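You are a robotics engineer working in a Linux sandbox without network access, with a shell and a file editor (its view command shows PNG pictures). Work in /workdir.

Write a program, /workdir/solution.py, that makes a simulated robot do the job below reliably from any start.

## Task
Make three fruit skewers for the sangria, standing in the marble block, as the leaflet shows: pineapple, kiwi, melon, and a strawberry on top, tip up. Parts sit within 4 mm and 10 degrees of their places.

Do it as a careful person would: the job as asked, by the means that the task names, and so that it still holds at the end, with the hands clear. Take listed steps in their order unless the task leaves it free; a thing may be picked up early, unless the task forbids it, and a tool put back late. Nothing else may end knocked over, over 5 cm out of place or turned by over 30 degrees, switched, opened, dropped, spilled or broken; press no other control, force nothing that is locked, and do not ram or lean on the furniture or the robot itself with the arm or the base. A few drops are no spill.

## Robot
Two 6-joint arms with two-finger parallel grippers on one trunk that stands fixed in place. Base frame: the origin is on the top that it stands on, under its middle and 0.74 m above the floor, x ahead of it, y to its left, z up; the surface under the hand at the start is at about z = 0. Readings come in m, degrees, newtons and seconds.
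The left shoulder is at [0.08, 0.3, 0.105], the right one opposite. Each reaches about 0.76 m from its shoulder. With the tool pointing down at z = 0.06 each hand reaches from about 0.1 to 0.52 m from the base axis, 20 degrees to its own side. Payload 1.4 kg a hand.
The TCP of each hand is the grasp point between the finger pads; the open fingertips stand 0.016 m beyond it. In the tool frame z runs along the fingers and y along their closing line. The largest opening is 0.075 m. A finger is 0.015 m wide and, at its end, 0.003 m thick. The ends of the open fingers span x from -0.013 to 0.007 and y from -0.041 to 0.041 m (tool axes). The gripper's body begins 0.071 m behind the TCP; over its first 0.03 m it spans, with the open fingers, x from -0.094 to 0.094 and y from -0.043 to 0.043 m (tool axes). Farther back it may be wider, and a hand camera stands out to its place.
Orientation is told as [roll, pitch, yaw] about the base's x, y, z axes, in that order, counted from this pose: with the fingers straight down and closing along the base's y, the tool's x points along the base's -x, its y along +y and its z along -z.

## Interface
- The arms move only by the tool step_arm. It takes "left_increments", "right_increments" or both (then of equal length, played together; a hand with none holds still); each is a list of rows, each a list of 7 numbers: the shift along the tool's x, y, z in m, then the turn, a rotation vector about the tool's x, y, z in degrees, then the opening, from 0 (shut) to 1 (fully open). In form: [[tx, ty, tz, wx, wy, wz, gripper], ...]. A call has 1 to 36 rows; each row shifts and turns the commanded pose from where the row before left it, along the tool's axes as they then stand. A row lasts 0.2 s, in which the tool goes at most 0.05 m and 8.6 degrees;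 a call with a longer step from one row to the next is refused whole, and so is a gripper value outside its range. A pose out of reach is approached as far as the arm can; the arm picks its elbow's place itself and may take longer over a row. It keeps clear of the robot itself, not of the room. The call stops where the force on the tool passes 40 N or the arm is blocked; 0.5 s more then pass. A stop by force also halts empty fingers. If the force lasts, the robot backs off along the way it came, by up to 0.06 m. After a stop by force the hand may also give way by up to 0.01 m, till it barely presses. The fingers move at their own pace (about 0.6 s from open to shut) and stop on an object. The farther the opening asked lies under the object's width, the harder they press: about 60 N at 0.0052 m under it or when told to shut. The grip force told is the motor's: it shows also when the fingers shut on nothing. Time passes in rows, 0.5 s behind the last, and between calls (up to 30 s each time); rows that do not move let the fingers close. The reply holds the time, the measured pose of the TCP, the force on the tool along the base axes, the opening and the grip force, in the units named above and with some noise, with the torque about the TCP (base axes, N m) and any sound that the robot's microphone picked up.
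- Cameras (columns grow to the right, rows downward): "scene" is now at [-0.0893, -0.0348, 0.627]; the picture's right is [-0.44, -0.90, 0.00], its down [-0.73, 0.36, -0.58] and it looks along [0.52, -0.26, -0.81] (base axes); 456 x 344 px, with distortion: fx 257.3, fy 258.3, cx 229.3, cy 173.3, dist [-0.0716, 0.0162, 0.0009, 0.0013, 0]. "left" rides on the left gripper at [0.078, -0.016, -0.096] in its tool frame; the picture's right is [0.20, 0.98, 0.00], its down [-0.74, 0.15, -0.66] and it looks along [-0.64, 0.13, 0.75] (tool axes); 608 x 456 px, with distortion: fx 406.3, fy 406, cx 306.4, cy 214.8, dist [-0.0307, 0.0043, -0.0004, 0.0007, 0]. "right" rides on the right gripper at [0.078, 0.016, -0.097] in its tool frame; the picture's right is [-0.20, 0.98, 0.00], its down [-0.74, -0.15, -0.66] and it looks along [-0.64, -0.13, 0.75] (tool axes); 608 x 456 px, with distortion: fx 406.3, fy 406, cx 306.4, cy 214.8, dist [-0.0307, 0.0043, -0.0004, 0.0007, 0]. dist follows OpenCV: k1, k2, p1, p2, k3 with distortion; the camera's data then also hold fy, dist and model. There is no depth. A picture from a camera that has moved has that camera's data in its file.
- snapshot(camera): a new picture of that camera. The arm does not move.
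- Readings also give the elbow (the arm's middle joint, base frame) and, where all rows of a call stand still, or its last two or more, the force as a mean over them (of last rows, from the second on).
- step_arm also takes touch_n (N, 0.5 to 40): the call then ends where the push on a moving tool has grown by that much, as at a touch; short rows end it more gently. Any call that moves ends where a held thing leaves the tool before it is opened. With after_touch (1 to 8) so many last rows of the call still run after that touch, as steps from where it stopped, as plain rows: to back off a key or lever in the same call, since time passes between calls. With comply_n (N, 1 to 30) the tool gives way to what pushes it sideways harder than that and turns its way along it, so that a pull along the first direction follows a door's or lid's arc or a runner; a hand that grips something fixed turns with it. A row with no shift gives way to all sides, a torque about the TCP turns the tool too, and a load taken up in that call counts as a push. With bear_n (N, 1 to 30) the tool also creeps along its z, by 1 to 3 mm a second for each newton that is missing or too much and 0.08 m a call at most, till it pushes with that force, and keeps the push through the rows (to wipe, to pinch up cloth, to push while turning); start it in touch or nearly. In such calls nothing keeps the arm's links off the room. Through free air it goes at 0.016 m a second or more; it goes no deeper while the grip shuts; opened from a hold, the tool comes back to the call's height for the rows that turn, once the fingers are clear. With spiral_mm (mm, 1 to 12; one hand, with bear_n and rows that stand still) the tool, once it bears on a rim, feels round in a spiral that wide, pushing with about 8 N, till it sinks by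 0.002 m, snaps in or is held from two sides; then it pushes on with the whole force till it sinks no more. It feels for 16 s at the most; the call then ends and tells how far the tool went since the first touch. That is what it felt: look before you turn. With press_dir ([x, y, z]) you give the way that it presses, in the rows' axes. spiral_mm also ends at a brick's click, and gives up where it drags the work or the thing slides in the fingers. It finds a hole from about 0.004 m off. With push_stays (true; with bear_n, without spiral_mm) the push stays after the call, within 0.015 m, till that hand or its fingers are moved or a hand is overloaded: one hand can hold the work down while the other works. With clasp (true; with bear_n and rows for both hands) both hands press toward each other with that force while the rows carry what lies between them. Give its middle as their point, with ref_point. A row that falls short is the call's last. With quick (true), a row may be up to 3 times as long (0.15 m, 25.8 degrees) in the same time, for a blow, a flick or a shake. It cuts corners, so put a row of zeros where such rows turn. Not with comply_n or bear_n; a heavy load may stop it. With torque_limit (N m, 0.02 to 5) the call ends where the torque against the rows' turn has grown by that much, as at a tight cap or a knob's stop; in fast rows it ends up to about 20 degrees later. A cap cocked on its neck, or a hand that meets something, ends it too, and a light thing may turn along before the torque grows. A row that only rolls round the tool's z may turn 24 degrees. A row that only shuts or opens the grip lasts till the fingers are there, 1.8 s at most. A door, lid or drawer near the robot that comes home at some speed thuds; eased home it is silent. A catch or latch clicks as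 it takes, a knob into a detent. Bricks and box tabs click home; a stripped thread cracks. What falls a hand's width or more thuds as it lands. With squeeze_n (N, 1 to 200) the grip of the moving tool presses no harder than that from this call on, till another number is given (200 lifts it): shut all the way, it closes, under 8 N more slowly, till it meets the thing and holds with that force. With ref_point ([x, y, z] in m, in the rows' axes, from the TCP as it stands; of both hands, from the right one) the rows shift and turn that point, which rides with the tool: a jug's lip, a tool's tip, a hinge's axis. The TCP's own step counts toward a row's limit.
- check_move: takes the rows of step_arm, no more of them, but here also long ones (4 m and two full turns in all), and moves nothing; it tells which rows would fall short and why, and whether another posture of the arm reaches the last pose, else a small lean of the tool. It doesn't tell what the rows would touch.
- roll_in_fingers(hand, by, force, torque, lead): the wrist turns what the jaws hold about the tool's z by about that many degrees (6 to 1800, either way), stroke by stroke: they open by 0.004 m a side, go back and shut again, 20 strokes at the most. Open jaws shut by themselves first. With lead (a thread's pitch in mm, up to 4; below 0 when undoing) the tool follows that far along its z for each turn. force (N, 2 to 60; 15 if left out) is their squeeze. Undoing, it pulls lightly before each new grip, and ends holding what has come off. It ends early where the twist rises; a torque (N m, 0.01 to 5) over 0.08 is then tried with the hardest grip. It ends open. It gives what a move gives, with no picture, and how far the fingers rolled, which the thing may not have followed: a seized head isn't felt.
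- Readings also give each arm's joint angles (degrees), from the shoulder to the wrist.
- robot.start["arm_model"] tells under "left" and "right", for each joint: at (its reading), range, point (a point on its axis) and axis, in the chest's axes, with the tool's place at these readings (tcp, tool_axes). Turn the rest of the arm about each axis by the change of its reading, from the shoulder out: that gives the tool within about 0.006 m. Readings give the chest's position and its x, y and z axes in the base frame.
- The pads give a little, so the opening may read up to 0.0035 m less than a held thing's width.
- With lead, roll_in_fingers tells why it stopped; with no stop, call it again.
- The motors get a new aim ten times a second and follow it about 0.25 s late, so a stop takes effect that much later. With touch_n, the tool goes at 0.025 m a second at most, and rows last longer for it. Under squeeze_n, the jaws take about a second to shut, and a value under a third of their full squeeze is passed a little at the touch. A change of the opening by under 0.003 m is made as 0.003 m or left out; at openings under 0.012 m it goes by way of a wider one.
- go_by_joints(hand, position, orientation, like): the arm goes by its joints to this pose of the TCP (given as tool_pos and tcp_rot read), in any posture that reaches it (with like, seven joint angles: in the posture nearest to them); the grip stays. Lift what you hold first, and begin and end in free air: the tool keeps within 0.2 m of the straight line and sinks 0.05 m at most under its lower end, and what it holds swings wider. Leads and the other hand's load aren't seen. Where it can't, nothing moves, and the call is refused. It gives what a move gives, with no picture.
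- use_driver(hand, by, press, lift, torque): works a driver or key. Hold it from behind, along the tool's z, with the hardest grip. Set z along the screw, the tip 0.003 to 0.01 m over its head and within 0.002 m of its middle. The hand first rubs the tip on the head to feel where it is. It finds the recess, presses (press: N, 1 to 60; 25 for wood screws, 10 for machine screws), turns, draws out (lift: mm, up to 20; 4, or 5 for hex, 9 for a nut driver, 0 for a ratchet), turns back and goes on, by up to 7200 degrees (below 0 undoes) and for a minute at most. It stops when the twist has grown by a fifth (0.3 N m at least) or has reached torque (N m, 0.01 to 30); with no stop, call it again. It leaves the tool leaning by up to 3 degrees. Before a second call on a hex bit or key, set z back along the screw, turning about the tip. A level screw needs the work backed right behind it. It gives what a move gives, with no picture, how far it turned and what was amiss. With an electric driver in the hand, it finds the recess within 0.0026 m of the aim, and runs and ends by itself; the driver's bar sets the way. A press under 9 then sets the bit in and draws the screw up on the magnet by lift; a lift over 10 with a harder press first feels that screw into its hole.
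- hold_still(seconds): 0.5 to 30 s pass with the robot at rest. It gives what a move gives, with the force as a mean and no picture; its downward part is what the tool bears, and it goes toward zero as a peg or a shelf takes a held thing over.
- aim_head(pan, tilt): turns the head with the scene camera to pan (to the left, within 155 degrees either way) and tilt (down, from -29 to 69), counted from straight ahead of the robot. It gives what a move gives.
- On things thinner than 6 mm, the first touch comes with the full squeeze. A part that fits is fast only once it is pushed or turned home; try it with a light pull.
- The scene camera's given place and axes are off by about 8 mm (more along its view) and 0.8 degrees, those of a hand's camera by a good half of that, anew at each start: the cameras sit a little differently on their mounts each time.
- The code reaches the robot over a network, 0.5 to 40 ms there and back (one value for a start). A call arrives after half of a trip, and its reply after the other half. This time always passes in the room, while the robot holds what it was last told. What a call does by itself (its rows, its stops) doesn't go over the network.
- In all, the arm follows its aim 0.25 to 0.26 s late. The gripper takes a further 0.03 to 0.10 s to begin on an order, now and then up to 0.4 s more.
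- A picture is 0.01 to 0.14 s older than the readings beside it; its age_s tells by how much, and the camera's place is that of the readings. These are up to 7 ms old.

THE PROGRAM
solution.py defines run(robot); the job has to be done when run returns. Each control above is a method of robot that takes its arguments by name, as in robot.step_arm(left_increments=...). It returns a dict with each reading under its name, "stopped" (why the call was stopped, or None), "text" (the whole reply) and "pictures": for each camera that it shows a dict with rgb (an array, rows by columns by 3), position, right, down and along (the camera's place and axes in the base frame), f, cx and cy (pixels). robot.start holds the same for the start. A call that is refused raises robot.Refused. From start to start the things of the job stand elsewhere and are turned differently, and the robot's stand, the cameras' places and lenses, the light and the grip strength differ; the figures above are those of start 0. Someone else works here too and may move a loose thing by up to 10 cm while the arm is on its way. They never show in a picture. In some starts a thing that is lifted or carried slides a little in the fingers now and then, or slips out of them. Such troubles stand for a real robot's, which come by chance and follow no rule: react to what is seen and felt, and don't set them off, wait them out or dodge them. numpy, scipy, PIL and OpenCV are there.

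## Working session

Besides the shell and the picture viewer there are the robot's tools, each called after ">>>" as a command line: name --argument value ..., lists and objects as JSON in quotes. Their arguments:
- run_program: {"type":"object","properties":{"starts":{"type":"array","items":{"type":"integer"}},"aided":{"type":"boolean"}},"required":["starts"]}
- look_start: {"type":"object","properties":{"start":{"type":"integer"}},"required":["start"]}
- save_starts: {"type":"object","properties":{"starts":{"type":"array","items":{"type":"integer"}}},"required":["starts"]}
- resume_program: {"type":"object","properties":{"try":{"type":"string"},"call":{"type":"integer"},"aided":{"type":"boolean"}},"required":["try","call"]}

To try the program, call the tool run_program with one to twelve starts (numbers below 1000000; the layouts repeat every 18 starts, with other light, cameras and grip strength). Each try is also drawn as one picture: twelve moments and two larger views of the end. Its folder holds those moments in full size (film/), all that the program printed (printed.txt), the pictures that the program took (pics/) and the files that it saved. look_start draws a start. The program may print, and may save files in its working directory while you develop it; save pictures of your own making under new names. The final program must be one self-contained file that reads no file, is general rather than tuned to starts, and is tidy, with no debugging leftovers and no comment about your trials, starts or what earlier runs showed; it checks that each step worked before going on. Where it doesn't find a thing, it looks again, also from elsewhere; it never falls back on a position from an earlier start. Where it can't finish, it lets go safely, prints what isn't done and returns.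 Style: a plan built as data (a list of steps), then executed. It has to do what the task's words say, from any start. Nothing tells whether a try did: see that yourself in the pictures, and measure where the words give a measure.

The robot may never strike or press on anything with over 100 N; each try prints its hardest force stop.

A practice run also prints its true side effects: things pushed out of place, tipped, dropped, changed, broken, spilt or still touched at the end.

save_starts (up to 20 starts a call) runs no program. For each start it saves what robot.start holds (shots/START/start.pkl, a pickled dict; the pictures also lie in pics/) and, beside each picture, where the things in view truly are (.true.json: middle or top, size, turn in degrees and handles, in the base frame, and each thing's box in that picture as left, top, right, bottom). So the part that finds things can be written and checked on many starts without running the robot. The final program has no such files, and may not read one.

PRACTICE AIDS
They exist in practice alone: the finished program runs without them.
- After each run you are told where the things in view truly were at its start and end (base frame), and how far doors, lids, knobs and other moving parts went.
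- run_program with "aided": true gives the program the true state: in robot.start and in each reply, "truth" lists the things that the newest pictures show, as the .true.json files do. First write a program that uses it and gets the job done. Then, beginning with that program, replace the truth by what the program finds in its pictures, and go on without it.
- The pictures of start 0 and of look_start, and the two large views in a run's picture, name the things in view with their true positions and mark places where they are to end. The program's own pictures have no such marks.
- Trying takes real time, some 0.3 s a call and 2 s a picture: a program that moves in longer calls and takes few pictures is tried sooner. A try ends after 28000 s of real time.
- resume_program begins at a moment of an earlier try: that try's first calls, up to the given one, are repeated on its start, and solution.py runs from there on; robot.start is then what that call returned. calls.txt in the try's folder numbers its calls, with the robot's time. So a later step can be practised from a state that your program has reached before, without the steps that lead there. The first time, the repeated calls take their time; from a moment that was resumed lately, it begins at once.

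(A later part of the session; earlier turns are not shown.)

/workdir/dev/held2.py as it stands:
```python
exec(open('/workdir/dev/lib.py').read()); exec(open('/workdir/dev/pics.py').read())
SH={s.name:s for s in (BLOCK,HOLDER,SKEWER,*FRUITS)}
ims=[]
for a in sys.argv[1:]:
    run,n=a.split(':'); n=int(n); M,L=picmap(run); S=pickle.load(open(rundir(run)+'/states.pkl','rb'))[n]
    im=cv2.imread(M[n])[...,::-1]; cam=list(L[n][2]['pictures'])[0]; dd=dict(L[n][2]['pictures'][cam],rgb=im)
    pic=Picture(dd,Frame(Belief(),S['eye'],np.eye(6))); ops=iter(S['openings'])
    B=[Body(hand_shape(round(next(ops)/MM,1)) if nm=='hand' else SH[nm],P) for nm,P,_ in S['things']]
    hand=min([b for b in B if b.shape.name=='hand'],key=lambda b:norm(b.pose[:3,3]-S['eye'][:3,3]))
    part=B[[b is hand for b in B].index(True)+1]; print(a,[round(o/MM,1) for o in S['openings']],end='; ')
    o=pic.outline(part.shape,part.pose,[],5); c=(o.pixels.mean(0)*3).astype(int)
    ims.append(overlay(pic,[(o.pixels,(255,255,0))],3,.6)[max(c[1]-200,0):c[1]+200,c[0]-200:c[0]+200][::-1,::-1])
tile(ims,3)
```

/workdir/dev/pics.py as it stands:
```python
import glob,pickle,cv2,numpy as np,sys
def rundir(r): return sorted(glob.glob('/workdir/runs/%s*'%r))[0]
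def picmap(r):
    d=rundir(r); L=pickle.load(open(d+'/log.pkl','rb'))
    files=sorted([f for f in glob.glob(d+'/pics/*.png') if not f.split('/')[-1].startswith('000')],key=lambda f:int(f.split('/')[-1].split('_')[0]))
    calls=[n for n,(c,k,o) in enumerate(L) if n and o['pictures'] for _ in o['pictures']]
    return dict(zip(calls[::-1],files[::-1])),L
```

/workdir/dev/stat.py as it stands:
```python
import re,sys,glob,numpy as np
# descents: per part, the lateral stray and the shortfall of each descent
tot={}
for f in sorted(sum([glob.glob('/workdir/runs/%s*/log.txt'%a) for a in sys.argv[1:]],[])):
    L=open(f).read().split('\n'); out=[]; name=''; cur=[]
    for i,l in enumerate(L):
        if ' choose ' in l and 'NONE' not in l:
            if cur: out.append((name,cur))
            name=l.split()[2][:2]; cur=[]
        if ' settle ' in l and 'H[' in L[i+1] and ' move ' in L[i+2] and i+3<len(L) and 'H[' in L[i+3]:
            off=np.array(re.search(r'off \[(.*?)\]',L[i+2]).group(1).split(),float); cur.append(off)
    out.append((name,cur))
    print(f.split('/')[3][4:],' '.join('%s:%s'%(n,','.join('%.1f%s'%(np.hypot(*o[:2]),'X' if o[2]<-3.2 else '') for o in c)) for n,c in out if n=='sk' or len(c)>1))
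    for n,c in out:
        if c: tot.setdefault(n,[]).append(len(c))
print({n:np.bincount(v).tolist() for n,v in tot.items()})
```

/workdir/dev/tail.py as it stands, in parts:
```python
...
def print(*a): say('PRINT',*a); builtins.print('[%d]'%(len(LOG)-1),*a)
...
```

>>> run_program --starts '[62,74,75,72,81,90,91,92,93,94,95,96]'

```text
start 62: the program ran to its end; ended at 735 s after 489 calls; force stops 0; side effects: none; picture: runs/021_start62/film.png
truly, at the start (base frame, m): marble skewer block middle [0.266, -0.315, 0.016], turned -47.0 degrees; skewer middle [0.444, -0.277, 0.086], turned -78.0 degrees; pineapple chunk middle [0.314, -0.057, 0.015], turned 103.0 degrees; kiwi round middle [0.269, -0.511, 0.013], turned 87.0 degrees; melon ball middle [0.465, -0.116, 0.017], turned 69.0 degrees; hulled strawberry middle [0.278, -0.586, 0.021], turned 53.0 degrees; skewer middle [0.454, -0.331, 0.086], turned -77.0 degrees; pineapple chunk middle [0.322, -0.132, 0.015], turned 35.0 degrees; kiwi round middle [0.341, -0.503, 0.013], turned 19.0 degrees; melon ball middle [0.385, -0.049, 0.017], turned 1.0 degrees; hulled strawberry middle [0.349, -0.578, 0.021], turned -15.0 degrees; skewer middle [0.466, -0.385, 0.086], turned -78.0 degrees; pineapple chunk middle [0.198, -0.519, 0.015], turned -32.0 degrees; kiwi round middle [0.457, -0.041, 0.013], turned -50.0 degrees; melon ball middle [0.206, -0.595, 0.017], turned -66.0 degrees; hulled strawberry middle [0.394, -0.124, 0.021], turned -84.0 degrees
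truly, at the end (base frame, m): marble skewer block middle [0.266, -0.315, 0.016], turned -47.0 degrees; kiwi round middle [0.266, -0.315, 0.085], turned 128.0 degrees; melon ball middle [0.265, -0.315, 0.104], turned 59.0 degrees; hulled strawberry middle [0.215, -0.261, 0.132], turned 114.0 degrees; kiwi round middle [0.317, -0.371, 0.085], turned 45.0 degrees; melon ball middle [0.318, -0.369, 0.104], turned -72.0 degrees; hulled strawberry middle [0.266, -0.316, 0.132], turned 9.0 degrees; kiwi round middle [0.213, -0.261, 0.085], turned -52.0 degrees; melon ball middle [0.214, -0.261, 0.104], turned -28.0 degrees; hulled strawberry middle [0.318, -0.369, 0.132], turned -125.0 degrees
[489] All three skewers are made.

start 74: the program ran to its end; ended at 759 s after 471 calls; force stops 0; side effects: none; picture: runs/021_start74/film.png
truly, at the start (base frame, m): marble skewer block middle [0.24, -0.337, 0.016], turned 13.0 degrees; skewer middle [0.454, -0.174, 0.086], turned -105.0 degrees; pineapple chunk middle [0.169, -0.118, 0.015], turned 95.0 degrees; kiwi round middle [0.338, -0.509, 0.013], turned 53.0 degrees; melon ball middle [0.309, -0.199, 0.017], turned 61.0 degrees; hulled strawberry middle [0.303, -0.577, 0.021], turned 19.0 degrees; skewer middle [0.439, -0.227, 0.086], turned -105.0 degrees; pineapple chunk middle [0.165, -0.193, 0.015], turned 27.0 degrees; kiwi round middle [0.402, -0.542, 0.013], turned -15.0 degrees; melon ball middle [0.24, -0.121, 0.017], turned -7.0 degrees; hulled strawberry middle [0.368, -0.61, 0.021], turned -49.0 degrees; skewer middle [0.425, -0.28, 0.086], turned -105.0 degrees; pineapple chunk middle [0.274, -0.477, 0.015], turned -66.0 degrees; kiwi round middle [0.312, -0.124, 0.013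], turned -58.0 degrees; melon ball middle [0.239, -0.544, 0.017], turned -100.0 degrees; hulled strawberry middle [0.237, -0.196, 0.021], turned -92.0 degrees
truly, at the end (base frame, m): marble skewer block middle [0.24, -0.337, 0.016], turned 13.0 degrees; skewer middle [0.167, -0.354, 0.09], turned -170.0 degrees; pineapple chunk middle [0.24, -0.337, 0.067], turned 105.0 degrees; kiwi round middle [0.24, -0.336, 0.085], turned 68.0 degrees; melon ball middle [0.313, -0.32, 0.104], turned 44.0 degrees; hulled strawberry middle [0.312, -0.32, 0.132], turned 66.0 degrees; skewer middle [0.24, -0.337, 0.09], turned 139.0 degrees; pineapple chunk middle [0.313, -0.321, 0.067], turned 101.0 degrees; kiwi round middle [0.167, -0.353, 0.085], turned -18.0 degrees; melon ball middle [0.239, -0.337, 0.104], turned -93.0 degrees; hulled strawberry middle [0.167, -0.354, 0.132], turned -41.0 degrees; skewer middle [0.313, -0.32, 0.09], turned -104.0 degrees; pineapple chunk middle [0.167, -0.354, 0.067], turned -78.0 degrees; kiwi round middle [0.314, -0.32, 0.085], turned -107.0 degrees; melon ball middle [0.166, -0.355, 0.104], turned -102.0 degrees; hulled strawberry middle [0.24, -0.337, 0.132], turned -89.0 degrees
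[471] All three skewers are made.

start 75: the program ran to its end; ended at 780 s after 441 calls; force stops 0; side effects: none; picture: runs/021_start75/film.png
truly, at the start (base frame, m): marble skewer block middle [0.188, -0.065, 0.016], turned 141.0 degrees; skewer middle [0.388, -0.024, 0.086], turned -87.0 degrees; pineapple chunk middle [0.226, 0.298, 0.015], turned 70.0 degrees; kiwi round middle [0.324, -0.26, 0.013], turned 90.0 degrees; melon ball middle [0.319, 0.164, 0.017], turned 36.0 degrees; hulled strawberry middle [0.338, -0.334, 0.021], turned 56.0 degrees; skewer middle [0.392, -0.079, 0.086], turned -87.0 degrees; pineapple chunk middle [0.191, 0.23, 0.015], turned 2.0 degrees; kiwi round middle [0.395, -0.247, 0.013], turned 22.0 degrees; melon ball middle [0.29, 0.265, 0.017], turned -32.0 degrees; hulled strawberry middle [0.409, -0.322, 0.021], turned -12.0 degrees; skewer middle [0.395, -0.133, 0.086], turned -87.0 degrees; pineapple chunk middle [0.253, -0.272, 0.015], turned -29.0 degrees; kiwi round middle [0.354, 0.232, 0.013], turned -83.0 degrees; melon ball middle [0.267, -0.347, 0.017], turned -63.0 degrees; hulled strawberry middle [0.255, 0.197, 0.021], turned -117.0 degrees
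truly, at the end (base frame, m): marble skewer block middle [0.188, -0.065, 0.016], turned 141.0 degrees; skewer middle [0.246, -0.112, 0.09], turned -68.0 degrees; pineapple chunk middle [0.246, -0.113, 0.067], turned 51.0 degrees; kiwi round middle [0.188, -0.065, 0.085], turned 156.0 degrees; melon ball middle [0.13, -0.017, 0.104], turned -16.0 degrees; hulled strawberry middle [0.188, -0.065, 0.132], turned 119.0 degrees; skewer middle [0.187, -0.064, 0.09], turned -95.0 degrees; pineapple chunk middle [0.188, -0.064, 0.067], turned -39.0 degrees; kiwi round middle [0.13, -0.017, 0.085], turned 91.0 degrees; melon ball middle [0.187, -0.064, 0.104], turned -127.0 degrees; hulled strawberry middle [0.246, -0.112, 0.132], turned 39.0 degrees; skewer middle [0.13, -0.017, 0.09], turned -97.0 degrees; pineapple chunk middle [0.13, -0.018, 0.067], turned 53.0 degrees; kiwi round middle [0.245, -0.113, 0.085], turned -127.0 degrees; melon ball middle [0.246, -0.113, 0.104], turned -49.0 degrees; hulled strawberry middle [0.13, -0.016, 0.132], turned -109.0 degrees
[441] All three skewers are made.

start 72: the program ran to its end; ended at 716 s after 492 calls; force stops 0; side effects: none; picture: runs/021_start72/film.png
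truly, at the start (base frame, m): marble skewer block middle [0.341, -0.313, 0.016], turned 100.0 degrees; skewer middle [0.448, -0.267, 0.086], turned -90.0 degrees; pineapple chunk middle [0.192, -0.02, 0.015], turned 92.0 degrees; kiwi round middle [0.349, -0.55, 0.013], turned 97.0 degrees; melon ball middle [0.329, -0.108, 0.017], turned 58.0 degrees; hulled strawberry middle [0.371, -0.623, 0.021], turned 63.0 degrees; skewer middle [0.448, -0.322, 0.086], turned -90.0 degrees; pineapple chunk middle [0.186, -0.096, 0.015], turned 24.0 degrees; kiwi round middle [0.418, -0.529, 0.013], turned 29.0 degrees; melon ball middle [0.264, -0.027, 0.017], turned -10.0 degrees; hulled strawberry middle [0.44, -0.602, 0.021], turned -5.0 degrees; skewer middle [0.448, -0.377, 0.086], turned -90.0 degrees; pineapple chunk middle [0.28, -0.571, 0.015], turned -22.0 degrees; kiwi round middle [0.336, -0.033, 0.013], turned -61.0 degrees; melon ball middle [0.302, -0.643, 0.017], turned -56.0 degrees; hulled strawberry middle [0.257, -0.102, 0.021], turned -95.0 degrees
truly, at the end (base frame, m): marble skewer block middle [0.341, -0.313, 0.016], turned 100.0 degrees; kiwi round middle [0.328, -0.239, 0.085], turned 150.0 degrees; melon ball middle [0.341, -0.313, 0.104], turned 32.0 degrees; hulled strawberry middle [0.328, -0.239, 0.132], turned 122.0 degrees; kiwi round middle [0.341, -0.314, 0.085], turned 52.0 degrees; melon ball middle [0.353, -0.387, 0.104], turned -80.0 degrees; hulled strawberry middle [0.342, -0.314, 0.132], turned 10.0 degrees; kiwi round middle [0.353, -0.388, 0.085], turned -114.0 degrees; melon ball middle [0.327, -0.24, 0.104], turned 20.0 degrees; hulled strawberry middle [0.353, -0.388, 0.132], turned -159.0 degrees
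[492] All three skewers are made.

start 81: the program ran to its end; ended at 915 s after 519 calls; force stops 0; side effects: none; picture: runs/021_start81/film.png
truly, at the start (base frame, m): marble skewer block middle [0.275, -0.04, 0.016], turned 174.0 degrees; skewer middle [0.463, 0.034, 0.086], turned -92.0 degrees; pineapple chunk middle [0.227, 0.254, 0.015], turned 127.0 degrees; kiwi round middle [0.241, -0.248, 0.013], turned 85.0 degrees; melon ball middle [0.39, 0.26, 0.017], turned 93.0 degrees; hulled strawberry middle [0.248, -0.324, 0.021], turned 51.0 degrees; skewer middle [0.46, -0.021, 0.086], turned -92.0 degrees; pineapple chunk middle [0.265, 0.188, 0.015], turned 59.0 degrees; kiwi round middle [0.313, -0.242, 0.013], turned 17.0 degrees; melon ball middle [0.29, 0.29, 0.017], turned 25.0 degrees; hulled strawberry middle [0.319, -0.318, 0.021], turned -17.0 degrees; skewer middle [0.458, -0.076, 0.086], turned -92.0 degrees; pineapple chunk middle [0.169, -0.255, 0.015], turned -34.0 degrees; kiwi round middle [0.352, 0.326, 0.013], turned -26.0 degrees; melon ball middle [0.176, -0.331, 0.017], turned -68.0 degrees; hulled strawberry middle [0.328, 0.224, 0.021], turned -60.0 degrees
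truly, at the end (base frame, m): marble skewer block middle [0.275, -0.04, 0.016], turned 174.0 degrees; skewer middle [0.2, -0.033, 0.09], turned -125.0 degrees; pineapple chunk middle [0.201, -0.033, 0.067], turned -7.0 degrees; kiwi round middle [0.2, -0.032, 0.085], turned 85.0 degrees; melon ball middle [0.276, -0.04, 0.104], turned 34.0 degrees; hulled strawberry middle [0.2, -0.032, 0.132], turned 73.0 degrees; skewer middle [0.275, -0.04, 0.09], turned -106.0 degrees; pineapple chunk middle [0.275, -0.04, 0.067], turned 82.0 degrees; kiwi round middle [0.275, -0.04, 0.085], turned 65.0 degrees; melon ball middle [0.349, -0.047, 0.104], turned -40.0 degrees; hulled strawberry middle [0.349, -0.046, 0.132], turned 39.0 degrees; skewer middle [0.349, -0.047, 0.09], turned -128.0 degrees; pineapple chunk middle [0.35, -0.048, 0.067], turned -4.0 degrees; kiwi round middle [0.349, -0.047, 0.085], turned -90.0 degrees; melon ball middle [0.2, -0.032, 0.104], turned 42.0 degrees; hulled strawberry middle [0.276, -0.04, 0.132], turned -101.0 degrees
[519] All three skewers are made.

start 90: the program ran to its end; ended at 710 s after 462 calls; force stops 0; side effects: none; picture: runs/021_start90/film.png
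truly, at the start (base frame, m): marble skewer block middle [0.341, -0.313, 0.016], turned 100.0 degrees; skewer middle [0.448, -0.267, 0.086], turned -90.0 degrees; pineapple chunk middle [0.192, -0.02, 0.015], turned 92.0 degrees; kiwi round middle [0.349, -0.55, 0.013], turned 97.0 degrees; melon ball middle [0.329, -0.108, 0.017], turned 58.0 degrees; hulled strawberry middle [0.371, -0.623, 0.021], turned 63.0 degrees; skewer middle [0.448, -0.322, 0.086], turned -90.0 degrees; pineapple chunk middle [0.186, -0.096, 0.015], turned 24.0 degrees; kiwi round middle [0.418, -0.529, 0.013], turned 29.0 degrees; melon ball middle [0.264, -0.027, 0.017], turned -10.0 degrees; hulled strawberry middle [0.44, -0.602, 0.021], turned -5.0 degrees; skewer middle [0.448, -0.377, 0.086], turned -88.0 degrees; pineapple chunk middle [0.28, -0.571, 0.015], turned -22.0 degrees; kiwi round middle [0.336, -0.033, 0.013], turned -61.0 degrees; melon ball middle [0.302, -0.643, 0.017], turned -56.0 degrees; hulled strawberry middle [0.257, -0.102, 0.021], turned -95.0 degrees
truly, at the end (base frame, m): marble skewer block middle [0.341, -0.313, 0.016], turned 100.0 degrees; kiwi round middle [0.327, -0.24, 0.085], turned 152.0 degrees; melon ball middle [0.341, -0.314, 0.104], turned 29.0 degrees; hulled strawberry middle [0.341, -0.314, 0.132], turned 74.0 degrees; kiwi round middle [0.341, -0.313, 0.085], turned 50.0 degrees; melon ball middle [0.354, -0.386, 0.104], turned -80.0 degrees; hulled strawberry middle [0.328, -0.24, 0.132], turned 15.0 degrees; kiwi round middle [0.354, -0.386, 0.085], turned -69.0 degrees; melon ball middle [0.329, -0.24, 0.104], turned 22.0 degrees; hulled strawberry middle [0.355, -0.387, 0.132], turned -158.0 degrees
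[193] kiwi 1: the kiwi is not where it was thought to be
[462] All three skewers are made.

start 91: the program ran to its end; ended at 720 s after 451 calls; force stops 0; side effects: none; picture: runs/021_start91/film.png
truly, at the start (base frame, m): marble skewer block middle [0.263, -0.355, 0.016], turned -26.0 degrees; skewer middle [0.438, -0.27, 0.086], turned -76.0 degrees; pineapple chunk middle [0.172, -0.051, 0.015], turned 103.0 degrees; kiwi round middle [0.302, -0.55, 0.013], turned 89.0 degrees; melon ball middle [0.324, -0.11, 0.017], turned 69.0 degrees; hulled strawberry middle [0.314, -0.625, 0.021], turned 55.0 degrees; skewer middle [0.451, -0.323, 0.086], turned -76.0 degrees; pineapple chunk middle [0.181, -0.126, 0.015], turned 35.0 degrees; kiwi round middle [0.373, -0.538, 0.013], turned 21.0 degrees; melon ball middle [0.244, -0.043, 0.017], turned 1.0 degrees; hulled strawberry middle [0.385, -0.613, 0.021], turned -13.0 degrees; skewer middle [0.464, -0.377, 0.086], turned -76.0 degrees; pineapple chunk middle [0.231, -0.562, 0.015], turned -30.0 degrees; kiwi round middle [0.315, -0.035, 0.013], turned -50.0 degrees; melon ball middle [0.243, -0.637, 0.017], turned -64.0 degrees; hulled strawberry middle [0.252, -0.118, 0.021], turned -84.0 degrees
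truly, at the end (base frame, m): marble skewer block middle [0.263, -0.355, 0.016], turned -26.0 degrees; kiwi round middle [0.196, -0.323, 0.085], turned 111.0 degrees; melon ball middle [0.331, -0.388, 0.104], turned 16.0 degrees; hulled strawberry middle [0.196, -0.321, 0.132], turned 87.0 degrees; skewer middle [0.197, -0.322, 0.09], turned -95.0 degrees; kiwi round middle [0.331, -0.389, 0.085], turned 41.0 degrees; melon ball middle [0.265, -0.355, 0.104], turned -75.0 degrees; hulled strawberry middle [0.265, -0.356, 0.132], turned -4.0 degrees; pineapple chunk middle [0.197, -0.323, 0.067], turned -25.0 degrees; kiwi round middle [0.264, -0.355, 0.085], turned -111.0 degrees; melon ball middle [0.197, -0.322, 0.104], turned -52.0 degrees; hulled strawberry middle [0.332, -0.388, 0.132], turned -132.0 degrees
[451] All three skewers are made.

start 92: the program ran to its end; ended at 761 s after 455 calls; force stops 0; side effects: none; picture: runs/021_start92/film.png
truly, at the start (base frame, m): marble skewer block middle [0.24, -0.337, 0.016], turned 13.0 degrees; skewer middle [0.454, -0.174, 0.086], turned -105.0 degrees; pineapple chunk middle [0.169, -0.118, 0.015], turned 95.0 degrees; kiwi round middle [0.338, -0.509, 0.013], turned 53.0 degrees; melon ball middle [0.309, -0.199, 0.017], turned 61.0 degrees; hulled strawberry middle [0.303, -0.577, 0.021], turned 19.0 degrees; skewer middle [0.439, -0.227, 0.086], turned -105.0 degrees; pineapple chunk middle [0.165, -0.193, 0.015], turned 27.0 degrees; kiwi round middle [0.402, -0.542, 0.013], turned -15.0 degrees; melon ball middle [0.24, -0.121, 0.017], turned -7.0 degrees; hulled strawberry middle [0.368, -0.61, 0.021], turned -49.0 degrees; skewer middle [0.425, -0.28, 0.086], turned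 -105.0 degrees; pineapple chunk middle [0.274, -0.477, 0.015], turned -66.0 degrees; kiwi round middle [0.312, -0.124, 0.013], turned -58.0 degrees; melon ball middle [0.239, -0.544, 0.017], turned -100.0 degrees; hulled strawberry middle [0.237, -0.196, 0.021], turned -92.0 degrees
truly, at the end (base frame, m): marble skewer block middle [0.24, -0.337, 0.016], turned 13.0 degrees; skewer middle [0.167, -0.354, 0.09], turned -175.0 degrees; pineapple chunk middle [0.239, -0.337, 0.067], turned 105.0 degrees; kiwi round middle [0.24, -0.337, 0.085], turned 68.0 degrees; melon ball middle [0.312, -0.32, 0.104], turned 43.0 degrees; hulled strawberry middle [0.314, -0.32, 0.132], turned 63.0 degrees; skewer middle [0.313, -0.32, 0.09], turned -102.0 degrees; pineapple chunk middle [0.313, -0.32, 0.067], turned 102.0 degrees; kiwi round middle [0.168, -0.354, 0.085], turned -17.0 degrees; melon ball middle [0.24, -0.336, 0.104], turned -92.0 degrees; hulled strawberry middle [0.167, -0.353, 0.132], turned -40.0 degrees; skewer middle [0.24, -0.337, 0.09], turned -142.0 degrees; pineapple chunk middle [0.167, -0.354, 0.067], turned -79.0 degrees; kiwi round middle [0.313, -0.32, 0.085], turned -108.0 degrees; melon ball middle [0.166, -0.355, 0.104], turned -104.0 degrees; hulled strawberry middle [0.239, -0.337, 0.132], turned -88.0 degrees
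[381] strawberry 1: the strawberry does not come to rest over its place
[455] All three skewers are made.

start 93: the program ran to its end; ended at 830 s after 470 calls; force stops 0; side effects: none; picture: runs/021_start93/film.png
truly, at the start (base frame, m): marble skewer block middle [0.188, -0.065, 0.016], turned 141.0 degrees; skewer middle [0.388, -0.024, 0.086], turned -87.0 degrees; pineapple chunk middle [0.226, 0.298, 0.015], turned 70.0 degrees; kiwi round middle [0.324, -0.26, 0.013], turned 90.0 degrees; melon ball middle [0.319, 0.164, 0.017], turned 36.0 degrees; hulled strawberry middle [0.338, -0.334, 0.021], turned 56.0 degrees; skewer middle [0.392, -0.079, 0.086], turned -87.0 degrees; pineapple chunk middle [0.191, 0.23, 0.015], turned 2.0 degrees; kiwi round middle [0.395, -0.247, 0.013], turned 22.0 degrees; melon ball middle [0.29, 0.265, 0.017], turned -32.0 degrees; hulled strawberry middle [0.409, -0.322, 0.021], turned -12.0 degrees; skewer middle [0.395, -0.133, 0.086], turned -87.0 degrees; pineapple chunk middle [0.253, -0.272, 0.015], turned -29.0 degrees; kiwi round middle [0.354, 0.232, 0.013], turned -83.0 degrees; melon ball middle [0.267, -0.347, 0.017], turned -63.0 degrees; hulled strawberry middle [0.255, 0.197, 0.021], turned -117.0 degrees
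truly, at the end (base frame, m): marble skewer block middle [0.188, -0.065, 0.016], turned 141.0 degrees; skewer middle [0.246, -0.112, 0.09], turned -48.0 degrees; pineapple chunk middle [0.245, -0.112, 0.067], turned 48.0 degrees; kiwi round middle [0.188, -0.065, 0.085], turned 98.0 degrees; melon ball middle [0.13, -0.016, 0.104], turned -16.0 degrees; hulled strawberry middle [0.189, -0.064, 0.132], turned 138.0 degrees; skewer middle [0.188, -0.065, 0.09], turned -94.0 degrees; pineapple chunk middle [0.189, -0.065, 0.067], turned -40.0 degrees; kiwi round middle [0.13, -0.018, 0.085], turned 91.0 degrees; melon ball middle [0.187, -0.065, 0.104], turned -123.0 degrees; hulled strawberry middle [0.247, -0.112, 0.132], turned 40.0 degrees; skewer middle [0.13, -0.017, 0.09], turned -96.0 degrees; pineapple chunk middle [0.13, -0.018, 0.067], turned 52.0 degrees; kiwi round middle [0.245, -0.111, 0.085], turned -127.0 degrees; melon ball middle [0.246, -0.112, 0.104], turned -49.0 degrees; hulled strawberry middle [0.13, -0.017, 0.132], turned -110.0 degrees
[470] All three skewers are made.

start 94: the program ran to its end; ended at 714 s after 434 calls; force stops 0; side effects: none; picture: runs/021_start94/film.png
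truly, at the start (base frame, m): marble skewer block middle [0.237, -0.28, 0.016], turned 163.0 degrees; skewer middle [0.448, -0.309, 0.086], turned -101.0 degrees; pineapple chunk middle [0.19, -0.039, 0.015], turned 111.0 degrees; kiwi round middle [0.261, -0.554, 0.013], turned 94.0 degrees; melon ball middle [0.349, -0.078, 0.017], turned 77.0 degrees; hulled strawberry middle [0.279, -0.627, 0.021], turned 60.0 degrees; skewer middle [0.438, -0.363, 0.086], turned -101.0 degrees; pineapple chunk middle [0.209, -0.113, 0.015], turned 43.0 degrees; kiwi round middle [0.331, -0.536, 0.013], turned 26.0 degrees; melon ball middle [0.26, -0.022, 0.017], turned 9.0 degrees; hulled strawberry middle [0.349, -0.61, 0.021], turned -8.0 degrees; skewer middle [0.427, -0.417, 0.086], turned -101.0 degrees; pineapple chunk middle [0.191, -0.571, 0.015], turned -25.0 degrees; kiwi round middle [0.33, -0.004, 0.013], turned -42.0 degrees; melon ball middle [0.209, -0.644, 0.017], turned -59.0 degrees; hulled strawberry middle [0.279, -0.095, 0.021], turned -76.0 degrees
truly, at the end (base frame, m): marble skewer block middle [0.237, -0.28, 0.016], turned 163.0 degrees; pineapple chunk middle [0.165, -0.258, 0.067], turned -14.0 degrees; kiwi round middle [0.166, -0.257, 0.085], turned 162.0 degrees; melon ball middle [0.236, -0.28, 0.104], turned 45.0 degrees; hulled strawberry middle [0.166, -0.257, 0.132], turned 133.0 degrees; kiwi round middle [0.237, -0.28, 0.085], turned 64.0 degrees; melon ball middle [0.309, -0.303, 0.104], turned -56.0 degrees; hulled strawberry middle [0.237, -0.28, 0.132], turned 16.0 degrees; kiwi round middle [0.308, -0.302, 0.085], turned -70.0 degrees; melon ball middle [0.165, -0.257, 0.104], turned 23.0 degrees; hulled strawberry middle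 [0.309, -0.302, 0.132], turned -120.0 degrees
[434] All three skewers are made.

start 95: the program ran to its end; ended at 715 s after 478 calls; force stops 0; side effects: none; picture: runs/021_start95/film.png
truly, at the start (base frame, m): marble skewer block middle [0.295, -0.37, 0.016], turned -157.0 degrees; skewer middle [0.458, -0.309, 0.086], turned -89.0 degrees; pineapple chunk middle [0.313, -0.066, 0.015], turned 93.0 degrees; kiwi round middle [0.237, -0.53, 0.013], turned 88.0 degrees; melon ball middle [0.451, -0.153, 0.017], turned 59.0 degrees; hulled strawberry middle [0.247, -0.606, 0.021], turned 54.0 degrees; skewer middle [0.459, -0.364, 0.086], turned -89.0 degrees; pineapple chunk middle [0.307, -0.142, 0.015], turned 25.0 degrees; kiwi round middle [0.308, -0.521, 0.013], turned 20.0 degrees; melon ball middle [0.385, -0.072, 0.017], turned -9.0 degrees; hulled strawberry middle [0.318, -0.596, 0.021], turned -14.0 degrees; skewer middle [0.461, -0.419, 0.086], turned -89.0 degrees; pineapple chunk middle [0.166, -0.54, 0.015], turned -31.0 degrees; kiwi round middle [0.457, -0.077, 0.013], turned -60.0 degrees; melon ball middle [0.176, -0.615, 0.017], turned -65.0 degrees; hulled strawberry middle [0.379, -0.148, 0.021], turned -94.0 degrees
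truly, at the end (base frame, m): marble skewer block middle [0.295, -0.37, 0.016], turned -157.0 degrees; kiwi round middle [0.227, -0.398, 0.085], turned 99.0 degrees; melon ball middle [0.364, -0.341, 0.104], turned 41.0 degrees; hulled strawberry middle [0.227, -0.4, 0.132], turned 72.0 degrees; kiwi round middle [0.295, -0.369, 0.085], turned 13.0 degrees; melon ball middle [0.295, -0.371, 0.104], turned -70.0 degrees; hulled strawberry middle [0.295, -0.37, 0.132], turned -6.0 degrees; kiwi round middle [0.364, -0.339, 0.085], turned -76.0 degrees; melon ball middle [0.227, -0.4, 0.104], turned -19.0 degrees; hulled strawberry middle [0.364, -0.34, 0.132], turned -126.0 degrees
[478] All three skewers are made.

start 96: the program ran to its end; ended at 733 s after 434 calls; force stops 0; side effects: none; picture: runs/021_start96/film.png
truly, at the start (base frame, m): marble skewer block middle [0.233, -0.297, 0.016], turned 173.0 degrees; skewer middle [0.41, -0.273, 0.086], turned -79.0 degrees; pineapple chunk middle [0.169, -0.013, 0.015], turned 90.0 degrees; kiwi round middle [0.297, -0.536, 0.013], turned 81.0 degrees; melon ball middle [0.304, -0.105, 0.017], turned 56.0 degrees; hulled strawberry middle [0.298, -0.612, 0.021], turned 47.0 degrees; skewer middle [0.42, -0.327, 0.086], turned -79.0 degrees; pineapple chunk middle [0.161, -0.088, 0.015], turned 22.0 degrees; kiwi round middle [0.369, -0.535, 0.013], turned 13.0 degrees; melon ball middle [0.241, -0.021, 0.017], turned -12.0 degrees; hulled strawberry middle [0.37, -0.611, 0.021], turned -21.0 degrees; skewer middle [0.431, -0.381, 0.086], turned -79.0 degrees; pineapple chunk middle [0.225, -0.538, 0.015], turned -38.0 degrees; kiwi round middle [0.312, -0.029, 0.013], turned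 -63.0 degrees; melon ball middle [0.226, -0.613, 0.017], turned -72.0 degrees; hulled strawberry middle [0.232, -0.096, 0.021], turned -97.0 degrees
truly, at the end (base frame, m): marble skewer block middle [0.233, -0.297, 0.016], turned 173.0 degrees; pineapple chunk middle [0.307, -0.307, 0.067], turned -6.0 degrees; kiwi round middle [0.234, -0.297, 0.085], turned 125.0 degrees; melon ball middle [0.308, -0.306, 0.104], turned 26.0 degrees; hulled strawberry middle [0.16, -0.288, 0.132], turned 99.0 degrees; kiwi round middle [0.159, -0.289, 0.085], turned 56.0 degrees; melon ball middle [0.234, -0.296, 0.104], turned -68.0 degrees; hulled strawberry middle [0.309, -0.306, 0.132], turned 12.0 degrees; pineapple chunk middle [0.159, -0.288, 0.067], turned -3.0 degrees; kiwi round middle [0.309, -0.306, 0.085], turned -101.0 degrees; melon ball middle [0.159, -0.288, 0.104], turned -40.0 degrees; hulled strawberry middle [0.234, -0.298, 0.132], turned -135.0 degrees
[347] melon 3: the right arm cannot get there
[434] All three skewers are made.
```

```bash
cd /workdir; python3 dev/stat.py 021 | tail -20; for r in 020 021; do grep -h " shut " runs/$r*/log.txt | python3 -c "
import sys,re,numpy as np
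R=np.array([[float(x) for x in re.findall(r'[-\d.]+',l.split('shut')[1])] for l in sys.stdin]); R=R[R[:,2]>20]; F=(R[:,1]+R[:,3])/2
print(len(R),np.percentile(F,[0,2,10,50,90,98,100]).round(1), np.percentile(R[:,3],[0,2,10]))
"; done; awk '$1>=368 && $1<=395' runs/021_start92/log.txt | cut -c1-190; awk '$1>=340 && $1<=356' runs/021_start96/log.txt | cut -c1-190
```

```text
start62 sk:0.9X,0.5 sk:0.7 sk:1.0
start72 sk:1.5 sk:0.8 sk:1.2
start74 sk:1.3X,0.3 sk:1.3 sk:1.2
start75 sk:0.6 sk:0.9 sk:0.8
start81 sk:0.9 sk:1.0 sk:0.7
start90 sk:1.1 sk:0.5 sk:1.1
start91 sk:0.7 sk:0.7 sk:0.2
start92 sk:0.5 sk:0.4 sk:0.1
start93 sk:1.2X,0.6 sk:0.4 sk:0.5
start94 sk:0.5 sk:0.2 sk:0.6
start95 sk:0.8X,1.1 sk:0.6 sk:0.4
start96 sk:0.9 sk:0.5 sk:1.3
{'sk': [0, 32, 4], 'pi': [0, 36], 'ki': [0, 36], 'me': [0, 36], 'st': [0, 36]}
137 [ 2.6  2.8  3.9  5.7  8.   9.7 10.9] [2.6   2.972 3.86 ]
145 [ 1.9  2.3  3.   5.4  7.4 13.1 14.6] [1.9   2.188 3.04 ]
368 settle 2 calls, left [-0.1  0.1  0.1]
369   look r st 0.65/64 p0.9 c3 st? 0.61/60 p0.8 c1 st? 0.60/59 p0.8 c1 X| st 0.68/68 p0.9 c2 X| bl hid| sk 0.90/72 c0 | me 0.96/48 p0.7 c0 | H[ 1.1 -0.7  2.6] -41
371 settle 2 calls, left [ 0.1 -0.   0.1]
372   look r st 0.55/53 p0.9 c5 st? 0.51/49 p0.9 c5 st? 0.55/53 p0.9 c3 X| st 0.52/49 p0.9 c3 X| bl hid| sk 0.91/80 c0 | H[ 1.2 -0.2  1.6] -35
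373 settle 1 calls, left [-0.1 -0.  -0.6]
374   look r st 0.54/51 p0.8 c0 st? 0.49/47 p0.9 c3 st? 0.55/52 p0.8 c2 X| st 0.48/46 p0.9 c4 X| bl hid| sk 0.84/74 c1 | H[ 0.1 -0.5  2.7] -30
380 settle 6 calls, left [ 0.1 -0.   0.4]
381   look r st 0.64/63 p0.9 c2 st? 0.53/50 p0.9 c2 st? 0.56/55 p0.9 c2 X| st 0.84/88 p0.7 c2 | bl hid| sk 0.86/63 c0 | me 0.98/56 p0.7 c2 | ho 0.95/172 c1 | H[ 0.2 -0.3  2.6] -33
381 PRINT strawberry 1: the strawberry does not come to rest over its place
382   move r 1 legs to [ -4. -24. 109.  61.  91.  -2.] [ 306. -315.  203.] off [-0.5 -0.1 -1.7] F [2.3, -1.6, 3.5]
383   look r st 0.58/56 p0.8 c13 st? 0.64/61 p0.9 c7 st? 0.64/64 p0.8 c1 X| st 0.59/58 p0.9 c3 X| bl hid| sk 0.89/74 c1 | H[ 0.4 -0.8  3.1] -37
384   move r 1 legs to [ -7. -27. 114.  57.  86.  -2.] [ 304. -314.  195.] off [0.7 0.4 0.5] F [0.6, 2.0, 2.4]
385 settle 1 calls, left [ 0.3 -0.1  0.2]
386   look r st 0.61/60 p0.7 c0 st? 0.71/71 p0.7 c0 | bl hid| sk 0.86/72 c0 | me 0.94/46 p0.6 c3 | H[ 0.6 -0.5  3.5] -43
387 settle 1 calls, left [0.2 0.  0.3]
388   look r st 0.43/42 p0.9 c8 st? 0.58/55 p0.9 c1 st? 0.64/61 p0.7 c0 X| st 0.67/66 p0.7 c0 X| bl hid| sk 0.83/74 c0 | H[ 1.2 -0.2  1.7] -36
389   move r 1 legs to [ -4. -27. 116.  55.  90.  -2.] [ 307. -315.  185.] off [-0.2 -0.5 -1.2] F [-2.1, -2.1, -2.5]
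390   look r st 0.52/50 p0.9 c3 st? 0.63/63 p0.8 c0 st? 0.59/58 p0.8 c1 X| st 0.55/54 p0.9 c3 X| bl hid| sk 0.86/59 c0 | me 0.93/56 p0.7 c0 | H[ 1.6 -0.3  2.5] -43
391   move r 1 legs to [ -5. -36. 134.  39.  88.  -2.] [ 306. -315.  139.] off [-0.4  1.  -0.5] F [1.2, 0.5, 2.8]
393   move r 1 legs to [ -6. -36. 124.  49.  88.  -3.] [ 296. -315.  183.] off [-0.3 -0.1 -0.8] F [0.5, 1.2, -3.3]
394   move r 2 legs to [ 14. -33. 109.  81.  99.  17.] [ 207. -270.  206.] off [ 1.2  0.5 -1. ] F [1.3, -0.1, 2.7]
395   look r bl 0.99/71 c0 | sk 0.86/25 c0 | st 0.96/55 p0.8 c0 | me 0.96/53 p0.7 c0 | sk 0.90/61 c0 | ki 0.88/53 p0.8 c1 | pi 0.97/33 p0.5 c1 | 
395 choose strawberry hole 1 right at [ 235. -192.    5.] tilt 24 t=1137s
340   move r 1 legs to [ 18. -50. 117.  85. 102.  17.] [ 152. -287.  194.] off [ 1.1 -0.   1. ] F [1.1, -1.9, 2.1]
341 settle 1 calls, left [ 0.2 -0.3  0.1]
342   look r me 0.92/87 p0.6 c0 | bl 1.00/78 c1 | sk 0.95/89 c0 | me 0.98/41 p0.7 c0 | sk hid| ki 0.98/48 p0.9 c0 | pi 1.00/28 p0.7 c7 | H[ 0.8 -0.1  0.8] -30
343   move r 1 legs to [ 18. -51. 120.  83. 102.  17.] [ 153. -286.  184.] off [-0.2 -1.1  0.3] F [0.2, 0.7, 2.6]
344   look r me 0.86/81 p0.6 c0 | bl 1.00/86 c0 | sk 0.89/85 c0 | me 0.97/33 p0.8 c0 | sk hid| ki 0.96/48 p0.9 c0 | pi 1.00/29 p0.7 c8 | H[ 0.8 -0.1  0.8] -30
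345   move r 1 legs to [ 18. -56. 130.  78. 102.  17.] [ 153. -286.  147.] off [-0.4 -1.8 -0.1] F [1.4, -0.7, 2.3]
347   move r 1 legs to [ 16. -49. 118.  82. 100.  15.] [ 166. -286.  191.] off [-0.9 -0.2 -0.7] F [-1.3, 1.0, -3.6]
347 PRINT melon 3: the right arm cannot get there
348   move r 3 legs to [ 43. -27. 121.  83. 107.  77.] [ 173. -199.  138.] off [-0.3 -0.6  0.5] F [0.4, 3.3, 2.7]
349   look r bl 0.99/206 c0 | sk 0.90/61 c0 | me 1.00/60 p0.6 c0 | ki 0.94/62 p0.9 c6 | pi 0.97/39 p0.8 c1 | me 0.91/21 p0.5 c1 | sk 1.00/17 c0 | 
349 choose strawberry hole 2 right at [ 368. -611.    5.] tilt 24 t=989s
351   move r 3 legs to [-46.  18.  92.  47.  87. -10.] [ 342. -591.   94.] off [-0.5 -0.1  0.7] F [0.8, 0.1, 1.9]
352   look r bl hid| st 0.98/91 p0.7 c1 | st 1.00/78 p0.7 c3 | 
353   move r 1 legs to [-46.  22.  94.  41.  88. -10.] [ 351. -600.   59.] off [ 0.1 -0.7  0.4] F [-2.1, 0.3, 0.9]
354   look r bl hid| st 0.97/104 p0.6 c2 | st 0.92/114 p0.6 c5 | 
355   move r 1 legs to [-46.  23.  94.  40.  88.  -9.] [ 352. -601.   53.] off [ 1.1 -1.1  1.6] F [-0.8, -0.2, 1.1]
356   move r 1 legs to [-46.  23.  94.  39.  88.  -9.] [ 355. -602.   48.] off [ 0.1 -0.6  1. ] F [-2.4, 2.3, 0.3]
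```

```bash
cd /workdir; grep " shut " runs/021*/log.txt | python3 -c "
import sys,re
for l in sys.stdin:
    v=[float(x) for x in re.findall(r'[-\d.]+',l.split('shut')[1])]
    if v[2]>20 and v[1]+v[3]>16: print(l.strip()[5:])
"; for f in runs/021*/log.txt; do grep -E "look [rl] (pi|ki|me|st|sk) [^|]*X\|.* H" $f | wc -l | tr '\n' ' '; done; echo; grep -hE "look [rl] st .* H" runs/021*/log.txt | awk '{split($5,a,"/"); b=int(a[1]*20)/20; h[b]++} END{for(k in h) print k,h[k]}' | sort -n | tr '\n' ';'; python3 dev/held2.py 021_start92:369 021_start92:374 021_start92:381 021_start92:383 021_start92:386 021_start92:390
```

```text
021_start62/log.txt:163 shut [(27.0, 22.4), (27.0, 6.6)]
021_start90/log.txt:151 shut [(26.8, 20.1), (27.6, 6.9)]
021_start90/log.txt:176 shut [(26.4, 18.4), (27.0, 7.8)]
021_start90/log.txt:242 shut [(36.9, 9.1), (36.5, 7.3)]
021_start90/log.txt:300 shut [(27.6, 22.5), (27.9, 6.6)]
021_start91/log.txt:433 shut [(29.6, 10.6), (29.8, 6.2)]
021_start95/log.txt:315 shut [(27.8, 19.3), (28.2, 6.1)]
0 0 4 0 0 0 0 8 0 0 0 0 
0.4 1;0.5 4;0.55 3;0.6 2;0.65 3;0.75 8;0.8 25;0.85 29;0.9 31;0.95 10;021_start92:369 [30.7, 75.0]; 021_start92:374 [30.7, 75.0]; 021_start92:381 [30.7, 75.0]; 021_start92:383 [30.7, 75.0]; 021_start92:386 [30.7, 75.0]; 021_start92:390 [30.7, 75.0]; 
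```

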